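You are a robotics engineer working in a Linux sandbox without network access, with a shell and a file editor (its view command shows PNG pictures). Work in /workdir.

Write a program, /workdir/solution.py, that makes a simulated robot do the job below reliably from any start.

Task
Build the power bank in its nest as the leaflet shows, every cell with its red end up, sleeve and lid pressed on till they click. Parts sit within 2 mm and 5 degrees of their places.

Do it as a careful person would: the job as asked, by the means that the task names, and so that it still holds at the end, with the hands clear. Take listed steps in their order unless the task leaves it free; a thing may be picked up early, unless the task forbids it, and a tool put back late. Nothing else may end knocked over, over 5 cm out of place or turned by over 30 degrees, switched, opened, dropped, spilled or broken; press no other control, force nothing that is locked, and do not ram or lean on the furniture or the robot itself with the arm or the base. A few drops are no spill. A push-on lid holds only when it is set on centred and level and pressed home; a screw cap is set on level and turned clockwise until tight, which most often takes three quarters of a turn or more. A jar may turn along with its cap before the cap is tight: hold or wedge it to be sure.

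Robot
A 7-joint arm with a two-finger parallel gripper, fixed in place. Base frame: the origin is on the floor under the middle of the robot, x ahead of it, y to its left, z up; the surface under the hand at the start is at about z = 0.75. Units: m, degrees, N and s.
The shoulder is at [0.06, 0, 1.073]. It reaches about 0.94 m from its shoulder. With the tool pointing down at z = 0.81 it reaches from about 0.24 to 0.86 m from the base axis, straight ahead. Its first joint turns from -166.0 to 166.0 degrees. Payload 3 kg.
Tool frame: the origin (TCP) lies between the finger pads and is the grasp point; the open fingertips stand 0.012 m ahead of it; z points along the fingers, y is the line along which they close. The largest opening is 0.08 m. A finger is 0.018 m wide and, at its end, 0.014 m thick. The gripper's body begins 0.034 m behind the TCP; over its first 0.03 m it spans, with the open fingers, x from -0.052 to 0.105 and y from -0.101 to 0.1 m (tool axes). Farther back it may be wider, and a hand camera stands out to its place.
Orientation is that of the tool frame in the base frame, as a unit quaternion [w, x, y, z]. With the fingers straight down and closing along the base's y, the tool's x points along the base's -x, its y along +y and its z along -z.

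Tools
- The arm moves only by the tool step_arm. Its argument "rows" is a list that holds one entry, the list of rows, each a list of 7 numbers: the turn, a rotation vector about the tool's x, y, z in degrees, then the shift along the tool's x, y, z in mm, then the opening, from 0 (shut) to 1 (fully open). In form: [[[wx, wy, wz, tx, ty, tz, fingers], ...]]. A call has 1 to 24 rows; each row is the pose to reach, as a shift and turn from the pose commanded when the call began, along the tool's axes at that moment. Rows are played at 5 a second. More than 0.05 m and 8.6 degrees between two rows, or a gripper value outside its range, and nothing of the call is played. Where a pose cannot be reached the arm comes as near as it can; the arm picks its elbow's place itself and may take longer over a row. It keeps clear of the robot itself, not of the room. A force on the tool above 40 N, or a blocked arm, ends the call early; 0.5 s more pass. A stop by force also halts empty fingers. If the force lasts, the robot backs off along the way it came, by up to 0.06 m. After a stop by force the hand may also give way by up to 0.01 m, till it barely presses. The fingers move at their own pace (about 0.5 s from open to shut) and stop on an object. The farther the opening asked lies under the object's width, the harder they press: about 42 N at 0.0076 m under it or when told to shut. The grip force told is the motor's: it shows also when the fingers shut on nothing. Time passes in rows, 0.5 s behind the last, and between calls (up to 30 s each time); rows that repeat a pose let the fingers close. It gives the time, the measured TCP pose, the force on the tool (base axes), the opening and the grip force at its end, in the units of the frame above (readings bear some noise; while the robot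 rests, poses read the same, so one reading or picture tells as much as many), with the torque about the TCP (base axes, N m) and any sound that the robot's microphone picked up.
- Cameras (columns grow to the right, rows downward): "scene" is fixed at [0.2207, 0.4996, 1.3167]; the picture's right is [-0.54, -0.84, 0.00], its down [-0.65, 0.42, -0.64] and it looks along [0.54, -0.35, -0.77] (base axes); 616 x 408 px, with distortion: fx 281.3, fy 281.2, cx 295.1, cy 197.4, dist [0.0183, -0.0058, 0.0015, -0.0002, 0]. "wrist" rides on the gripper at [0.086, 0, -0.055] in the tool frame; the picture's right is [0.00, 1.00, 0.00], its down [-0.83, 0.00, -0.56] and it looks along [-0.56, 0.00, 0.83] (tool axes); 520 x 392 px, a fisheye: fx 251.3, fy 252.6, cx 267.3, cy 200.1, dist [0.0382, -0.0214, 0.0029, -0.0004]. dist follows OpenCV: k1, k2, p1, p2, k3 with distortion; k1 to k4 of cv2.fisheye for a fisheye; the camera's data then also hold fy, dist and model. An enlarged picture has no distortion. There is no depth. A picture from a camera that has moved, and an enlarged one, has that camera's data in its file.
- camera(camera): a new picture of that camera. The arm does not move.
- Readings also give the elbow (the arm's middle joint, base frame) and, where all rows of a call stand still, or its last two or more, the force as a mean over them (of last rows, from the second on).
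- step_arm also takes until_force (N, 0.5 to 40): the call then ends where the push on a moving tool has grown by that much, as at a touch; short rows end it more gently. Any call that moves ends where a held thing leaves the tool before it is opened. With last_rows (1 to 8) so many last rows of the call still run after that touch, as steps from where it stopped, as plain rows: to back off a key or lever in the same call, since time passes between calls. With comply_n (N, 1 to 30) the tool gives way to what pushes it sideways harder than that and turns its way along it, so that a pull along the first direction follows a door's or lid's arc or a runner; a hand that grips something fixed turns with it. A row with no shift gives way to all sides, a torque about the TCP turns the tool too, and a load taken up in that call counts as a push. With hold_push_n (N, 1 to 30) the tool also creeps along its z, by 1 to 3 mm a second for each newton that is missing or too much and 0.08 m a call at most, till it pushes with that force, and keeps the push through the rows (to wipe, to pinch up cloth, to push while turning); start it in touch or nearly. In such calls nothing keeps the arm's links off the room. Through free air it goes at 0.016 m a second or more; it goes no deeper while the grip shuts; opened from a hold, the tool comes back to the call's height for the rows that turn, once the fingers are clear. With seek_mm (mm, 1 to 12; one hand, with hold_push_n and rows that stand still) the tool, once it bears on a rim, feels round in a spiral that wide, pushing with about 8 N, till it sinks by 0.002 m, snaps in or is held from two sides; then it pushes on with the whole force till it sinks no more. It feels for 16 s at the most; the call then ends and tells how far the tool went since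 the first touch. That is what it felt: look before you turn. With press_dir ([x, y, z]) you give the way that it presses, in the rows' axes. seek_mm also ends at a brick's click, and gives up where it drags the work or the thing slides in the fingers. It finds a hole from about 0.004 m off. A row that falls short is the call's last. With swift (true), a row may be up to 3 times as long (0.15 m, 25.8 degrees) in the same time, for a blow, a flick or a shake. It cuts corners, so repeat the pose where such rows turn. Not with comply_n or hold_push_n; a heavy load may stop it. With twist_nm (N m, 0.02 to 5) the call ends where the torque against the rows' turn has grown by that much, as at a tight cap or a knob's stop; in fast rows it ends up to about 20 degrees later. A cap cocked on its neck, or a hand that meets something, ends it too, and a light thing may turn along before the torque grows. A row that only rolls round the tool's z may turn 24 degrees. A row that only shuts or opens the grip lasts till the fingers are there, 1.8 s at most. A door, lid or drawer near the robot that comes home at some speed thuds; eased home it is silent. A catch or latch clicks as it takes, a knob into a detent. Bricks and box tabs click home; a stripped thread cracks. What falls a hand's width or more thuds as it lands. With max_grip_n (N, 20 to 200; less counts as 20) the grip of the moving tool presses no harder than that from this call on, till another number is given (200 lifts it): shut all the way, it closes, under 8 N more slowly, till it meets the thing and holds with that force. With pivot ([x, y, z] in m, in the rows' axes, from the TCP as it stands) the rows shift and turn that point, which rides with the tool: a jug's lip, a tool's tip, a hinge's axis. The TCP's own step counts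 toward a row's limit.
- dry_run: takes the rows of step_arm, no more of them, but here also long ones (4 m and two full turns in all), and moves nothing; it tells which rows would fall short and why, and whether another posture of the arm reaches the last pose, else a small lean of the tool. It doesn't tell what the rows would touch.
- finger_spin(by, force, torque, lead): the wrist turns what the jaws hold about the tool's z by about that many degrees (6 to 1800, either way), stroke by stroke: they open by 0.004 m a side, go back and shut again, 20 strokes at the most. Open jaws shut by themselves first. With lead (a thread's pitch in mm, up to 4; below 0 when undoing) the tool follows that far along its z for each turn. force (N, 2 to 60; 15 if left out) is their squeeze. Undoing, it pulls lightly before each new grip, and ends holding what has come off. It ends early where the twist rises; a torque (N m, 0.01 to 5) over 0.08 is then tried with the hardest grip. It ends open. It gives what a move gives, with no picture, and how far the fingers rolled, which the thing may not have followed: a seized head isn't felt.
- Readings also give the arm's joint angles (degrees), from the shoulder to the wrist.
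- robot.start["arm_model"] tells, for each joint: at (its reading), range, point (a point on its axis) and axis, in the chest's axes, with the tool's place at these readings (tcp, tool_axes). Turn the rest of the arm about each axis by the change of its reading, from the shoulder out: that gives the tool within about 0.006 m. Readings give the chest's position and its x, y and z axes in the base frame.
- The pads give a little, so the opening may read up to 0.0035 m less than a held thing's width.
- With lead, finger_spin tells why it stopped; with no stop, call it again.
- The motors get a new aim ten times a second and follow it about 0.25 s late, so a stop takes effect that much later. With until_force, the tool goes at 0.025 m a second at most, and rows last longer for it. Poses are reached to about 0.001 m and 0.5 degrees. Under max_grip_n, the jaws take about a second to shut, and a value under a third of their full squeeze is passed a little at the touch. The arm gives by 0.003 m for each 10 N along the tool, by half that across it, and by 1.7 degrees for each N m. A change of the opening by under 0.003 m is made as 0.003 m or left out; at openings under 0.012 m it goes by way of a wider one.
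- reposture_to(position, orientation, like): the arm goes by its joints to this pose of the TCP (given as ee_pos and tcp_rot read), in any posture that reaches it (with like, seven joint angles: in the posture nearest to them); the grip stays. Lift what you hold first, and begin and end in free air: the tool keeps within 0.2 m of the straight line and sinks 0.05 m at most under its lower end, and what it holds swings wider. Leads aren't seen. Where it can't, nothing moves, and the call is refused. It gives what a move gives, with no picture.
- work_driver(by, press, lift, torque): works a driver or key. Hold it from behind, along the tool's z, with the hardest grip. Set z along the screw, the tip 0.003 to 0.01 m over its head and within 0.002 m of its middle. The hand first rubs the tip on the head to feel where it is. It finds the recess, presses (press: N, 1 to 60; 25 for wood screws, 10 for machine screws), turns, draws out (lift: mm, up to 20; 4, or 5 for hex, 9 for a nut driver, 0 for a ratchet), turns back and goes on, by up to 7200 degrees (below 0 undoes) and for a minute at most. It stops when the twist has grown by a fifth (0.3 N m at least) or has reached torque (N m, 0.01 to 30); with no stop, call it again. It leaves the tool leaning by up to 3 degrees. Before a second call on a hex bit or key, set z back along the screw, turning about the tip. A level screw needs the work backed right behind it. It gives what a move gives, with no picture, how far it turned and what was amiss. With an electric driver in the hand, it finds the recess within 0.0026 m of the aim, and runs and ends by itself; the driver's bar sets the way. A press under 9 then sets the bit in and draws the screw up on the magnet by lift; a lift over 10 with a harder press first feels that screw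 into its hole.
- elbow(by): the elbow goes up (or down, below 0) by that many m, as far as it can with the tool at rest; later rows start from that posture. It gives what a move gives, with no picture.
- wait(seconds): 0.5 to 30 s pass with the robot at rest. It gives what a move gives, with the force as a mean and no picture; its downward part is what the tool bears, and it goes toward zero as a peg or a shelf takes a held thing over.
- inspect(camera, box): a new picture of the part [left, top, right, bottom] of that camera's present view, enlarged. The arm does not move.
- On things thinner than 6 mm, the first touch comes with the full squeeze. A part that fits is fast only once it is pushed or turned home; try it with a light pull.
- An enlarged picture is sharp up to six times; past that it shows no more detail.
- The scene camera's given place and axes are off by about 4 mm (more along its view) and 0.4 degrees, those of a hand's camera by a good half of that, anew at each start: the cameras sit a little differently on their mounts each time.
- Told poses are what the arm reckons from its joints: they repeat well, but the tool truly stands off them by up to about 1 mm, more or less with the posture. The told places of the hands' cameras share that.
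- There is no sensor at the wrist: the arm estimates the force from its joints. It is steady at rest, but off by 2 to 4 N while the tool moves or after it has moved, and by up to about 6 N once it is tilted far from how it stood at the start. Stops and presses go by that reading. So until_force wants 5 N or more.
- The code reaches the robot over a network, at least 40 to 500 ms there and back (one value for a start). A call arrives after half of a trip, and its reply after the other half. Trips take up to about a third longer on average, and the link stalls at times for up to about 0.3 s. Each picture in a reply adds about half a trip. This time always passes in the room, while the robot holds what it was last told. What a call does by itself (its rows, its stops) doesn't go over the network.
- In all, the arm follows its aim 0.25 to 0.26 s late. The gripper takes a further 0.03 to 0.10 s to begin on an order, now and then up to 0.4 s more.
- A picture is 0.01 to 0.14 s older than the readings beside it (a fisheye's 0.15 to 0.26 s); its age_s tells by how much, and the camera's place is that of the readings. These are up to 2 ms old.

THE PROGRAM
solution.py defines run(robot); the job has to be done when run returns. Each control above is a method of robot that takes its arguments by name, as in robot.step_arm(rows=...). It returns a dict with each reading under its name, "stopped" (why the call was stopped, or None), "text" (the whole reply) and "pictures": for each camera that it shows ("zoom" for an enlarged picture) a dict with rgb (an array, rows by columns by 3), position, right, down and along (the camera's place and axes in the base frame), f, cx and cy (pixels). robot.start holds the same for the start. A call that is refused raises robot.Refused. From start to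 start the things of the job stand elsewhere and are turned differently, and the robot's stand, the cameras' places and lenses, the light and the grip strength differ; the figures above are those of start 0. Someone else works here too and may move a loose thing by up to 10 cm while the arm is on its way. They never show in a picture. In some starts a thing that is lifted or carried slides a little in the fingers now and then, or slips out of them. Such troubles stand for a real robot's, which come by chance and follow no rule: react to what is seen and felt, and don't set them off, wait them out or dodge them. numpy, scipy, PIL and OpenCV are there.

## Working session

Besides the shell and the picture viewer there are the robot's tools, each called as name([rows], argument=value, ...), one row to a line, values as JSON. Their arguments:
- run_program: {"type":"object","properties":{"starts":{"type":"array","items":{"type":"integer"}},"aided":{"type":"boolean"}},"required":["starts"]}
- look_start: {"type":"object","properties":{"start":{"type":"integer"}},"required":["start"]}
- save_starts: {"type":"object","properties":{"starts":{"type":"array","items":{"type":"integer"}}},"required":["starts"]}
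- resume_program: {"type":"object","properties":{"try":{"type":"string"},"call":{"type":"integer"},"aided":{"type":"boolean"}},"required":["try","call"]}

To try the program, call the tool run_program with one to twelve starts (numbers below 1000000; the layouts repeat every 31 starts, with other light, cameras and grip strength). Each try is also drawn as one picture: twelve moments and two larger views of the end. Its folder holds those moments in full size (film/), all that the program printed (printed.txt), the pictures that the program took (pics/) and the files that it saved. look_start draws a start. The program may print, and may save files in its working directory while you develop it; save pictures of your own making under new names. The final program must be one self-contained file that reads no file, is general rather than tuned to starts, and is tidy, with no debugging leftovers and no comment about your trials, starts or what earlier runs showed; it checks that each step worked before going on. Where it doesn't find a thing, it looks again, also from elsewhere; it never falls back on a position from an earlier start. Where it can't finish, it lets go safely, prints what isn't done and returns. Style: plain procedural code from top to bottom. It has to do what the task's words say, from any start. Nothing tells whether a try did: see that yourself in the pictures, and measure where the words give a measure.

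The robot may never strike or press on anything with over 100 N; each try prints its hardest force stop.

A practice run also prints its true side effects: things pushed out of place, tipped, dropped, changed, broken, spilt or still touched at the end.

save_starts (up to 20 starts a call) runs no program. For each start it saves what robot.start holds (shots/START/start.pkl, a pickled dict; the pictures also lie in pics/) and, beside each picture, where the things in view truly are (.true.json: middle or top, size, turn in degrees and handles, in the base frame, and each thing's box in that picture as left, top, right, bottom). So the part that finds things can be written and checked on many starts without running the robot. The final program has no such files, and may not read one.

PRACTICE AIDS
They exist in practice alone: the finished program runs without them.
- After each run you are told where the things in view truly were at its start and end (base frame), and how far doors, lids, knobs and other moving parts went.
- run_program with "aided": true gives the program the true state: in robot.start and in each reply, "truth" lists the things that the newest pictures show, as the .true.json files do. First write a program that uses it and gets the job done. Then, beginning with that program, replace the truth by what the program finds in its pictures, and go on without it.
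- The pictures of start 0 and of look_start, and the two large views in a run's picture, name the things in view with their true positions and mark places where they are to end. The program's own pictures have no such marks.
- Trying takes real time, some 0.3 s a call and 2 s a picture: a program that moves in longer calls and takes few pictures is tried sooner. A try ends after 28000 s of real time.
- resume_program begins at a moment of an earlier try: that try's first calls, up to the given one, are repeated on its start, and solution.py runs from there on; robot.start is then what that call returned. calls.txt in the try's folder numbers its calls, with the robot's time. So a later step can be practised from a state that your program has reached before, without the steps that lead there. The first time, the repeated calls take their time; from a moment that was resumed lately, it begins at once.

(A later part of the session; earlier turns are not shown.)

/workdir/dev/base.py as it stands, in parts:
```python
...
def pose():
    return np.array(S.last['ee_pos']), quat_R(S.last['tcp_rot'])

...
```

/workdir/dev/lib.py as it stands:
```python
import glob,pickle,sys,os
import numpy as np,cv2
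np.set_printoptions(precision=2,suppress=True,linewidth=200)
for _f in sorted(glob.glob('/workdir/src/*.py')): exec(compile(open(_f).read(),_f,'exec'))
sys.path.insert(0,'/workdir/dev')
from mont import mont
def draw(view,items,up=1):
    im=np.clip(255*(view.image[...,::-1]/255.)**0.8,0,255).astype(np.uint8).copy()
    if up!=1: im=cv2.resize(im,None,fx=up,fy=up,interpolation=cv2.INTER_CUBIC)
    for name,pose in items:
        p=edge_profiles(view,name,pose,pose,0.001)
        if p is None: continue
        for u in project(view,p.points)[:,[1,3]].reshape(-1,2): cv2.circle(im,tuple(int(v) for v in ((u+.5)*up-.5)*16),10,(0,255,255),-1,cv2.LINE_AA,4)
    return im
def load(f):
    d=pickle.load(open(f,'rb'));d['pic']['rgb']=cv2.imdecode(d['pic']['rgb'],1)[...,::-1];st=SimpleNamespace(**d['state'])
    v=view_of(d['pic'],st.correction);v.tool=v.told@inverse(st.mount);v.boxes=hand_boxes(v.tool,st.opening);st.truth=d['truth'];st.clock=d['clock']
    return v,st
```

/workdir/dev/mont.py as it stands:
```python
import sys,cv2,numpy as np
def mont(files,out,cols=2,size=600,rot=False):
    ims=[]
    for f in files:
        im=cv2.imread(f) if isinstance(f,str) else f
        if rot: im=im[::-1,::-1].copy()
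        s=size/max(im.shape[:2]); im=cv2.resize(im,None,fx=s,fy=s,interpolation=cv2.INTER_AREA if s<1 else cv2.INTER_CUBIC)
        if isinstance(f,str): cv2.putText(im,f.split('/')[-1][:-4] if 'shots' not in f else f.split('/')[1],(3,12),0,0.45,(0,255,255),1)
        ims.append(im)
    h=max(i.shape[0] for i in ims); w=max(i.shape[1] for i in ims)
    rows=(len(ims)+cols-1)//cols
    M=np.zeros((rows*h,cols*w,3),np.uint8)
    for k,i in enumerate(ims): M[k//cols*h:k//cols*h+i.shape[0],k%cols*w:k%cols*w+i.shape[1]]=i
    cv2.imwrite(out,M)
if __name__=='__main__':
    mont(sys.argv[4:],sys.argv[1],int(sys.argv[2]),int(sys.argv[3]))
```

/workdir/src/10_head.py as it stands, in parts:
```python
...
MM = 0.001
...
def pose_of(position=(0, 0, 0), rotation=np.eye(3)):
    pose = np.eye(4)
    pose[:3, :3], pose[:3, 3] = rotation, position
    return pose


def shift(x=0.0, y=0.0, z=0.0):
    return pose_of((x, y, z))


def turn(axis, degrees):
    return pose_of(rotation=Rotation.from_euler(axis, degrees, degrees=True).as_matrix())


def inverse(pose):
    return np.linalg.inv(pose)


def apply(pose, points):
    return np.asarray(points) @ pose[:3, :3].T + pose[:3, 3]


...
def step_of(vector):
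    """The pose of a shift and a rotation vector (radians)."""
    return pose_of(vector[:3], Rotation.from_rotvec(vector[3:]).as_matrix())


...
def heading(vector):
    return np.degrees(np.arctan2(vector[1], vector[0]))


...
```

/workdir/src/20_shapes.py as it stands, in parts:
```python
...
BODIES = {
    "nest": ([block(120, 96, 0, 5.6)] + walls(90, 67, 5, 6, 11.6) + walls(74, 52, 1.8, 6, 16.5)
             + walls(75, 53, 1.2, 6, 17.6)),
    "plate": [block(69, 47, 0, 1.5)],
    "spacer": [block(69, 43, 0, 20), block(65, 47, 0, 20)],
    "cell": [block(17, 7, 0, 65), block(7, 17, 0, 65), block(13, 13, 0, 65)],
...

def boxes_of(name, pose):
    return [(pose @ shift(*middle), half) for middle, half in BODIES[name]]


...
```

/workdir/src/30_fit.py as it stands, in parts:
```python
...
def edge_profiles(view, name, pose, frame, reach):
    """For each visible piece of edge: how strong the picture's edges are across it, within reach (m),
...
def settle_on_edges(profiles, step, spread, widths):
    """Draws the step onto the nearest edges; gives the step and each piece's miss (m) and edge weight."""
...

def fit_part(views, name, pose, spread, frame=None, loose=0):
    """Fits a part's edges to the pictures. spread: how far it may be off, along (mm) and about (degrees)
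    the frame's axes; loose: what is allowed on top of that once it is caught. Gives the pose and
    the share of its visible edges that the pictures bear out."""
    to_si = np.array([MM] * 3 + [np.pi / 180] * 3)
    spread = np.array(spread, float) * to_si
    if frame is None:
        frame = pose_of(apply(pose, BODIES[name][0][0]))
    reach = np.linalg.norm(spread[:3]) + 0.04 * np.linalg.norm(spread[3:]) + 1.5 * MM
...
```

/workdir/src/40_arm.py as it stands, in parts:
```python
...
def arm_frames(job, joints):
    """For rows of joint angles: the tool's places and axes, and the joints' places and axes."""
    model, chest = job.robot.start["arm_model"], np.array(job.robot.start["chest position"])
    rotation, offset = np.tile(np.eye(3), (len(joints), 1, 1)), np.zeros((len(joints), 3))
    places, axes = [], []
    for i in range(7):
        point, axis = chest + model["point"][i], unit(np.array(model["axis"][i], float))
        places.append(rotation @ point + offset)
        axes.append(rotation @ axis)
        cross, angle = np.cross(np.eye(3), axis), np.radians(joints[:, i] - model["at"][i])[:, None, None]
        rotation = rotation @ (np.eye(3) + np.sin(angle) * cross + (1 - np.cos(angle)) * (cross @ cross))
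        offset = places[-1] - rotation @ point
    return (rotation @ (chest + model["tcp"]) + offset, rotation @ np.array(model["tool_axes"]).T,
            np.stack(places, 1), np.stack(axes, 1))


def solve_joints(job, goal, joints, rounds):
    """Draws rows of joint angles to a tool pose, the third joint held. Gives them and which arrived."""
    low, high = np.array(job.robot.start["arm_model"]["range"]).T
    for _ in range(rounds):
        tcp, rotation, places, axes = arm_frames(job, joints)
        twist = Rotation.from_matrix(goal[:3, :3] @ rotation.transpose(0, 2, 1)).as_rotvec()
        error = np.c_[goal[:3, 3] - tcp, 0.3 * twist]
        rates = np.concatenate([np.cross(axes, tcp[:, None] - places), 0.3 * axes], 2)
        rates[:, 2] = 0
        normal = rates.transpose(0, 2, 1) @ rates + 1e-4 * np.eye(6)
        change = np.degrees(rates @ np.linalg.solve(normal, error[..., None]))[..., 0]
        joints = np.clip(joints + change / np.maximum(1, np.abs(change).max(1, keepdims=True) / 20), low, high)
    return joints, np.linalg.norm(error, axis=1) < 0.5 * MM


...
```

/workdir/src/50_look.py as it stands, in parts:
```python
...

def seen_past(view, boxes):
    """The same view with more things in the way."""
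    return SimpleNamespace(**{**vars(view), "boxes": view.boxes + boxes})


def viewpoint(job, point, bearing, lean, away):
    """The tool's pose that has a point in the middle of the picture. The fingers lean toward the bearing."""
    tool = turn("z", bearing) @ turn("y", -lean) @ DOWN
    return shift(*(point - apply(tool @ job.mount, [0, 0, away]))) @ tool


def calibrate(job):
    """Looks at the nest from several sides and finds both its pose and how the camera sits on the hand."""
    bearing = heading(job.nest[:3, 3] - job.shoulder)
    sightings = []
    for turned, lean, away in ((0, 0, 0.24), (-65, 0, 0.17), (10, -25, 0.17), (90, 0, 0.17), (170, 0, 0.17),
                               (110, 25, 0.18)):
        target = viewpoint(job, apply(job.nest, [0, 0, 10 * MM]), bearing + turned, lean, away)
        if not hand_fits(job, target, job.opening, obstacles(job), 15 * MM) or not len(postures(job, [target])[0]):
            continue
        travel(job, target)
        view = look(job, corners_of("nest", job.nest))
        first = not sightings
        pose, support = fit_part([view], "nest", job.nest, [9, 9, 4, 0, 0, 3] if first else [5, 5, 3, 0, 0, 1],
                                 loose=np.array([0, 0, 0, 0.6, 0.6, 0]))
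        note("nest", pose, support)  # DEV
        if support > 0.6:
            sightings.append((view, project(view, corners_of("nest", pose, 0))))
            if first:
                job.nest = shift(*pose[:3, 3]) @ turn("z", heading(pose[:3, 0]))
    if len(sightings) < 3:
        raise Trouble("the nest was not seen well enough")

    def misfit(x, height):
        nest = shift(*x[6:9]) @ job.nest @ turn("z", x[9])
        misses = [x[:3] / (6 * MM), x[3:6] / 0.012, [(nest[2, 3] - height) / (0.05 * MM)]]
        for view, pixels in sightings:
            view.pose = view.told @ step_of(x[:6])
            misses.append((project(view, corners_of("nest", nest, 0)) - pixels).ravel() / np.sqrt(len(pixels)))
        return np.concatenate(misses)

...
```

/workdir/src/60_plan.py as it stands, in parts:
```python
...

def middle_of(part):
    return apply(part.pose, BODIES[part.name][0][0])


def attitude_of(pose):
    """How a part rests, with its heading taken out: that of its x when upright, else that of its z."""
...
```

View /workdir/pics/a.png

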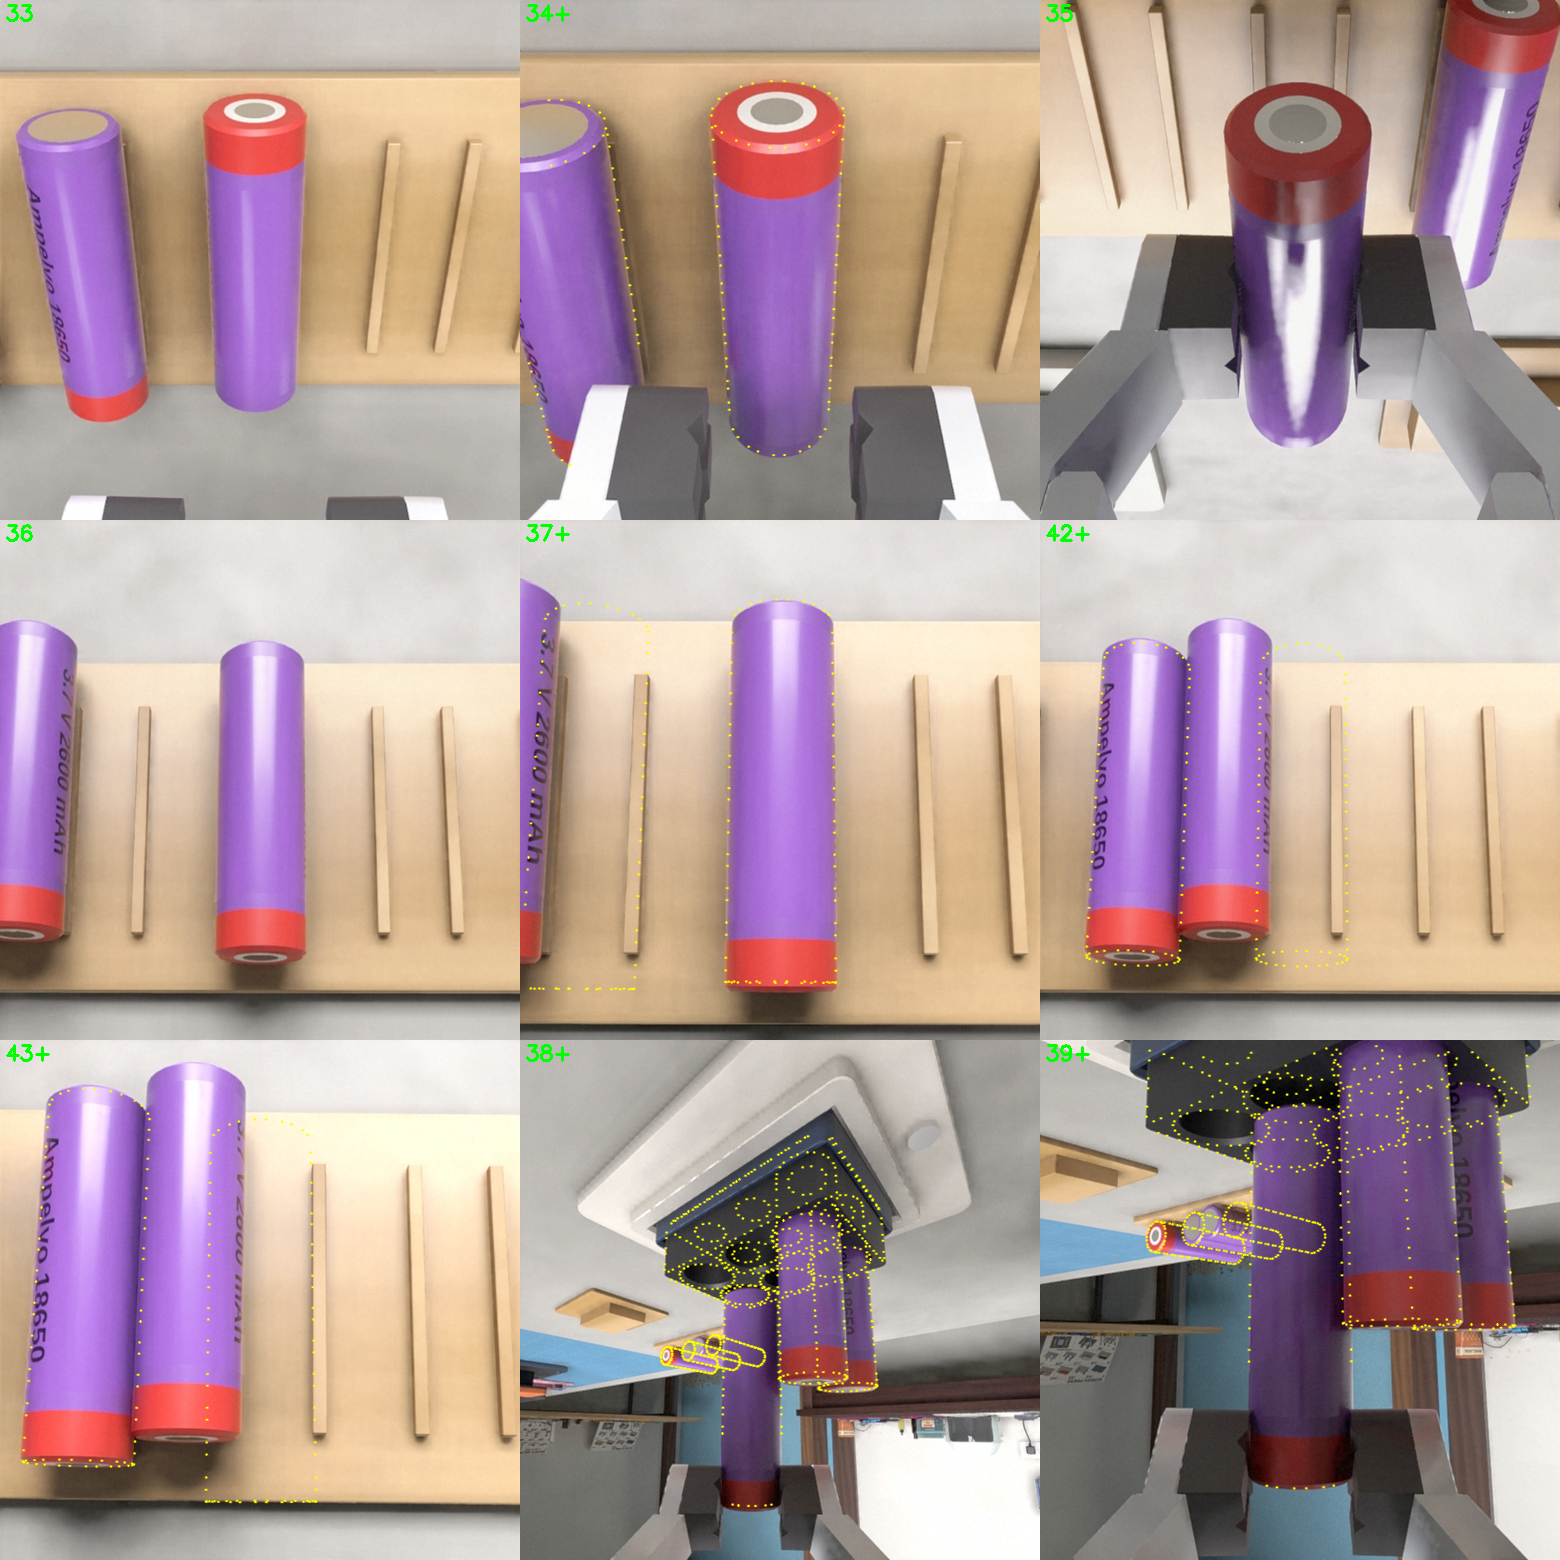

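```bash
cd /workdir/dev; cat > t2.py <<'E'
from lib import *
import sys
run=glob.glob(f'/workdir/runs/{sys.argv[1]}*')[0]
last={}
for f in sorted(glob.glob(run+'/v*.pkl'))[:int(sys.argv[2])]:
    d=pickle.load(open(f,'rb'))
    for t in d['truth'] or []:
        k=t.get('id',t['name']); c=np.array(t['centre'])
        old=last.setdefault(k,[])
        if not any(np.linalg.norm(c-o)<0.0012 for o in old):
            print(os.path.basename(f),d['clock'],k,c,t['yaw'],t['tilt']); old.append(c)
E
python t2.py 007 46; ls ../runs/007_start0 | grep -v '^v' ; grep -n "" ../runs/007_start0/calls.txt | awk -F: '$1>0' | sed -n '255,300p' | cut -c1-220
```

```text
v001.pkl 3.1 contact plate [0.64  0.5   0.762] -90.0 0
v001.pkl 3.1 cell spacer [0.754 0.505 0.76 ] -39.0 0
v001.pkl 3.1 battery cell [0.525 0.545 0.763] -90.0 90
v001.pkl 3.1 battery cell [0.525 0.511 0.763] -90.0 90
v001.pkl 3.1 battery cell [0.525 0.477 0.763] -90.0 90
v001.pkl 3.1 battery cell [0.525 0.443 0.763] -90.0 90
v001.pkl 3.1 battery cell [0.525 0.409 0.763] -90.0 90
v001.pkl 3.1 battery cell [0.525 0.375 0.763] -90.0 90
v001.pkl 3.1 contact cap [0.733 0.162 0.756] -122.0 0
v001.pkl 3.1 socket board [0.791 0.378 0.758] 73.0 0
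v001.pkl 3.1 metal sleeve [0.61  0.188 0.776] 119.0 90
v001.pkl 3.1 power bank lid [0.5   0.136 0.755] 1.0 0
v001.pkl 3.1 power bank foot [0.665 0.335 0.762] -90.0 0
v002.pkl 6.3 leaflet [0.956 0.307 0.883] -89.0 0
v002.pkl 6.3 charger box [ 0.634 -0.093  0.786] -86.0 0
v002.pkl 6.3 charger box [ 0.572 -0.093  0.786] -83.0 0
v003.pkl 10.3 charger box [ 0.696 -0.093  0.786] -93.0 0
v006.pkl 24.2 charger box [ 0.758 -0.093  0.786] -96.0 0
v007.pkl 37.7 phone back [0.65  0.806 0.786] -90.0 0
v007.pkl 37.7 phone chassis [0.65  0.806 0.782] -90.0 0
v009.pkl 56.5 contact plate [0.666 0.28  0.787] -90.0 0
v010.pkl 60.2 contact plate [0.665 0.335 0.775] -90.0 0
v011.pkl 70.8 contact plate [0.665 0.335 0.76 ] -90.0 0
v014.pkl 101.5 cell spacer [0.646 0.055 0.789] 96.0 0
v015.pkl 120.4 cell spacer [0.646 0.056 0.76 ] 95.0 0
v017.pkl 141.4 cell spacer [0.666 0.28  0.788] 90.0 0
v018.pkl 145.2 cell spacer [0.665 0.335 0.783] 90.0 0
v019.pkl 158.4 cell spacer [0.665 0.336 0.771] 90.0 0
v022.pkl 185.1 battery cell [0.525 0.375 0.793] 90.0 90
v025.pkl 226.0 battery cell [0.677 0.314 0.828] 45.0 0
v026.pkl 228.3 battery cell [0.677 0.313 0.819] 45.0 1
v027.pkl 241.1 battery cell [0.677 0.314 0.793] 45.0 0
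v030.pkl 272.0 battery cell [0.528 0.443 0.763] -90.0 90
v030.pkl 272.0 battery cell [0.655 0.313 0.828] -163.0 0
v031.pkl 274.3 battery cell [0.655 0.312 0.819] -163.0 2
v032.pkl 284.7 battery cell [0.654 0.313 0.793] -165.0 0
v035.pkl 312.4 battery cell [0.525 0.443 0.794] 90.0 90
v036.pkl 332.3 battery cell [0.53  0.492 0.763] 90.0 90
v038.pkl 356.1 battery cell [0.677 0.335 0.828] 62.0 0
v039.pkl 358.4 battery cell [0.677 0.333 0.818] 62.0 1
v040.pkl 366.1 cell spacer [0.666 0.334 0.771] 90.0 0
v040.pkl 366.1 battery cell [0.678 0.333 0.819] 62.0 1
v040.pkl 366.1 battery cell [0.655 0.312 0.793] -166.0 0
v040.pkl 366.1 battery cell [0.677 0.312 0.793] 40.0 0
v041.pkl 375.7 battery cell [0.676 0.334 0.793] 61.0 0
v044.pkl 403.7 battery cell [0.529 0.511 0.763] -91.0 90
v044.pkl 403.7 battery cell [0.532 0.493 0.763] 89.0 90
calls.txt
film
film.png
moves.txt
pics
printed.txt
solution.py
255:255 364.1 s step_arm
256:256 365.0 s step_arm
257:257 366.1 s wait
258:258 366.3 s inspect
259:259 367.5 s step_arm
260:260 370.0 s step_arm
261:261 371.4 s step_arm
262:262 373.3 s step_arm
263:263 374.6 s step_arm
264:264 375.7 s wait
265:265 375.9 s inspect
266:266 378.5 s step_arm
267:267 382.0 s reposture_to
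268:268 383.7 s step_arm
269:269 384.9 s step_arm
270:270 386.1 s wait
271:271 386.3 s inspect
272:272 387.6 s step_arm
273:273 388.8 s wait
274:274 388.9 s inspect
275:275 390.1 s step_arm
276:276 392.8 s step_arm
277:277 393.9 s step_arm
278:278 395.3 s step_arm
279:279 396.6 s step_arm
280:280 397.9 s step_arm
281:281 399.4 s step_arm
282:282 402.5 s reposture_to
283:283 403.7 s wait
284:284 403.8 s camera
285:285 404.1 s camera
286:286 408.6 s reposture_to
287:287 409.8 s step_arm
288:288 411.0 s wait
289:289 411.2 s inspect
290:290 412.6 s step_arm
291:291 413.7 s wait
292:292 413.9 s inspect
293:293 415.1 s step_arm
294:294 416.1 s step_arm
295:295 417.2 s step_arm
296:296 418.2 s step_arm
297:297 419.3 s step_arm
298:298 422.0 s step_arm
299:299 423.0 s step_arm
300:300 424.5 s step_arm
```

```bash
cd /workdir; python - <<'E'
import re
def sub(f,a,b,n=1):
    s=open(f).read(); assert a in s,(f,a); open(f,'w').write(s.replace(a,b) if n==0 else s.replace(a,b,n))
f='src/30_fit.py'
s=open(f).read()
s=s[:s.index('def fit_part(')]+'''def seen_past(view, boxes):
    """The same view with more things in the way."""
    return SimpleNamespace(**{**vars(view), "boxes": view.boxes + boxes})


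def profiles_of(views, parts, motion, frame, reach):
    profiles = []
    for part in parts:
        others = [box for other in parts if other is not part for box in boxes_of(other.name, motion @ other.pose)]
        profiles += [edge_profiles(seen_past(view, others), part.name, motion @ part.pose, frame, reach)
                     for view in views]
    return [profile for profile in profiles if profile]


def fit_parts(views, parts, spread, frame=None, loose=0):
    """Fits the edges of parts, moved as one, to the pictures. spread: how far they may be off, along (mm)
    and about (degrees) the frame's axes; loose: what is allowed on top of that once they are caught.
    Gives the motion and the share of the visible edges that the pictures bear out."""
    to_si = np.array([MM] * 3 + [np.pi / 180] * 3)
    spread, motion = np.array(spread, float) * to_si, np.eye(4)
    if frame is None:
        frame = pose_of(middle_of(parts[-1]))
    reach = np.linalg.norm(spread[:3]) + 0.04 * np.linalg.norm(spread[3:]) + 1.5 * MM
    profiles = profiles_of(views, parts, motion, frame, reach)
    if not profiles:
        return motion, 0.0
    steps = np.random.default_rng(0).uniform(-1, 1, (3000, 6)) * spread
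    steps[0] = 0
    scores = 0
    for profile in profiles:
        blur = max(1.5, 0.16 * reach * profile.scale)
        strength = ndimage.gaussian_filter1d(profile.strength / (profile.strength + 0.25), blur, axis=1)
        index = np.rint(2 * (steps @ profile.rates.T + profile.span)).astype(int)
        scores = scores + strength[np.arange(len(strength)), index.clip(0, strength.shape[1] - 1)].sum(1)
    tries = [settle_on_edges(profiles, steps[i], spread, np.array([1.2, 0.8, 0.5, 0.4]) * MM)
             for i in np.argsort(-scores)[:10]]
    step = max(tries, key=lambda result: result[3].sum())[0]
    for _ in range(2):
        motion = frame @ step_of(step) @ inverse(frame) @ motion
        profiles = profiles_of(views, parts, motion, frame, 1.5 * MM)
        if not profiles:
            return motion, 0.0
        step, miss, weight, _ = settle_on_edges(profiles, np.zeros(6), spread + loose * to_si,
                                                np.array([0.6, 0.45, 0.35, 0.35]) * MM)
    near = np.concatenate([np.full(len(p.rates), max(0.45 * MM, 0.8 / p.scale)) for p in profiles])
    support = np.sum(np.minimum(1, weight / 0.4) * (np.abs(miss) < near)) / max(len(miss), 12)
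    return frame @ step_of(step) @ inverse(frame) @ motion, float(support)


def fit_part(views, name, pose, spread, frame=None, loose=0):
    """The fitted pose of one part, and its support."""
    motion, support = fit_parts(views, [part_of(name, pose)], spread, frame, loose)
    return motion @ pose, support


'''
open(f,'w').write(s)
sub('src/20_shapes.py','def boxes_of(name, pose):','''def part_of(name, pose):
    return SimpleNamespace(name=name, pose=pose, moves=0)


def middle_of(part):
    return apply(part.pose, BODIES[part.name][0][0])


def boxes_of(name, pose):''')
sub('src/60_plan.py','''def middle_of(part):
    return apply(part.pose, BODIES[part.name][0][0])


''','')
sub('src/50_look.py','''def seen_past(view, boxes):
    """The same view with more things in the way."""
    return SimpleNamespace(**{**vars(view), "boxes": view.boxes + boxes})


''','')
sub('src/40_arm.py','''    model, chest = job.robot.start["arm_model"], np.array(job.robot.start["chest position"])''','''    model, chest = job.arm, job.chest''')
sub('src/40_arm.py','job.robot.start["arm_model"]["range"]','job.arm["range"]',0)
E
cd dev; cat > t3.py <<'E'
from lib import *
run='/workdir/runs/007_start0'
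v,st=load(run+'/v025.pkl')
ref=None
nest=part_of('nest',shift(.6652,.3353,.7502)@turn('z',heading(st.nest[:3,0])))
for n in (9,10,11,17,18,19,25,26,27,30,31,32,38,39,40,41):
    v,st=load(f'{run}/v{n:03d}.pkl')
    held=boxes_of(st.held.name,v.tool@st.held.pose) if st.held else []
    parts=[nest]
    for p in st.built:
        P=p.pose.copy()
        if p.name!='cell': P=shift(.6652,.3353,.7502+{'plate':.009,'spacer':.0109}[p.name])@turn('z',heading(nest.pose[:3,0]))
        parts.append(part_of(p.name,P))
    out=f'{n} '
    for pp in (parts[:1],parts[:3]):
        m,s=fit_parts([seen_past(v,held+[b for p in parts if not any(p is q for q in pp) for b in boxes_of(p.name,p.pose)])],pp,[1.5,1.5,1.2,0,0,.6],frame=shift(*nest.pose[:3,3])@shift(z=.02))
        out+=f' | {((m@nest.pose)[:3,3]-nest.pose[:3,3])*1e3} {heading(m[:3,0]):.2f} s {s:.2f}'
    print(out)
E
python t3.py
```

```text
9  | [0.029 0.064 0.848] -0.11 s 0.95 | [0.029 0.064 0.848] -0.11 s 0.95
10  | [ 0.161 -0.141  1.159] -0.04 s 0.85 | [ 0.161 -0.141  1.159] -0.04 s 0.85
11  | [ 0.182 -0.237  0.552] 0.04 s 0.92 | [ 0.106 -0.23   0.666] -0.03 s 0.92
17  | [-0.026  0.346  0.577] 0.00 s 0.83 | [-0.026  0.346  0.577] 0.00 s 0.83
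18  | [ 0.037 -0.127  0.833] -0.02 s 0.94 | [ 0.035 -0.125  0.832] -0.03 s 0.95
19  | [ 0.133 -0.262  0.538] -0.03 s 0.97 | [0.12  0.606 0.684] -0.03 s 0.89
25  | [ 0.507 -0.321 -0.109] -0.02 s 0.89 | [ 0.669 -0.394  0.118] 0.00 s 0.77
26  | [-0.215  0.331 -0.422] -0.01 s 0.98 | [0.348 0.224 0.013] 0.25 s 0.89
27  | [-0.153 -0.223 -0.508] 0.14 s 0.93 | [ 0.801 -0.35  -0.255] 0.09 s 0.87
30  | [ 0.667 -0.263  0.269] 0.01 s 0.94 | [ 0.671 -0.242  0.247] 0.02 s 0.76
31  | [0. 0. 0.] 0.00 s 0.00 | [ 1.103 -0.054 -0.135] 0.80 s 0.95
32  | [ 0.025  0.251 -0.687] 0.14 s 0.98 | [ 0.285  0.085 -0.458] 0.17 s 0.93
38  | [ 0.467 -0.517  0.028] -0.00 s 0.82 | [ 0.406 -0.494 -0.126] 0.02 s 0.82
39  | [ 0.133 -0.08  -0.267] -0.00 s 0.75 | [ 0.858 -0.635 -0.022] 0.55 s 0.90
40  | [ 0.068 -0.066 -0.228] 0.05 s 0.75 | [ 1.546 -1.711  0.361] 0.17 s 0.94
41  | [ 0.191 -0.563 -0.568] 0.07 s 0.98 | [-0.198 -0.294 -1.029] 0.03 s 0.89
```

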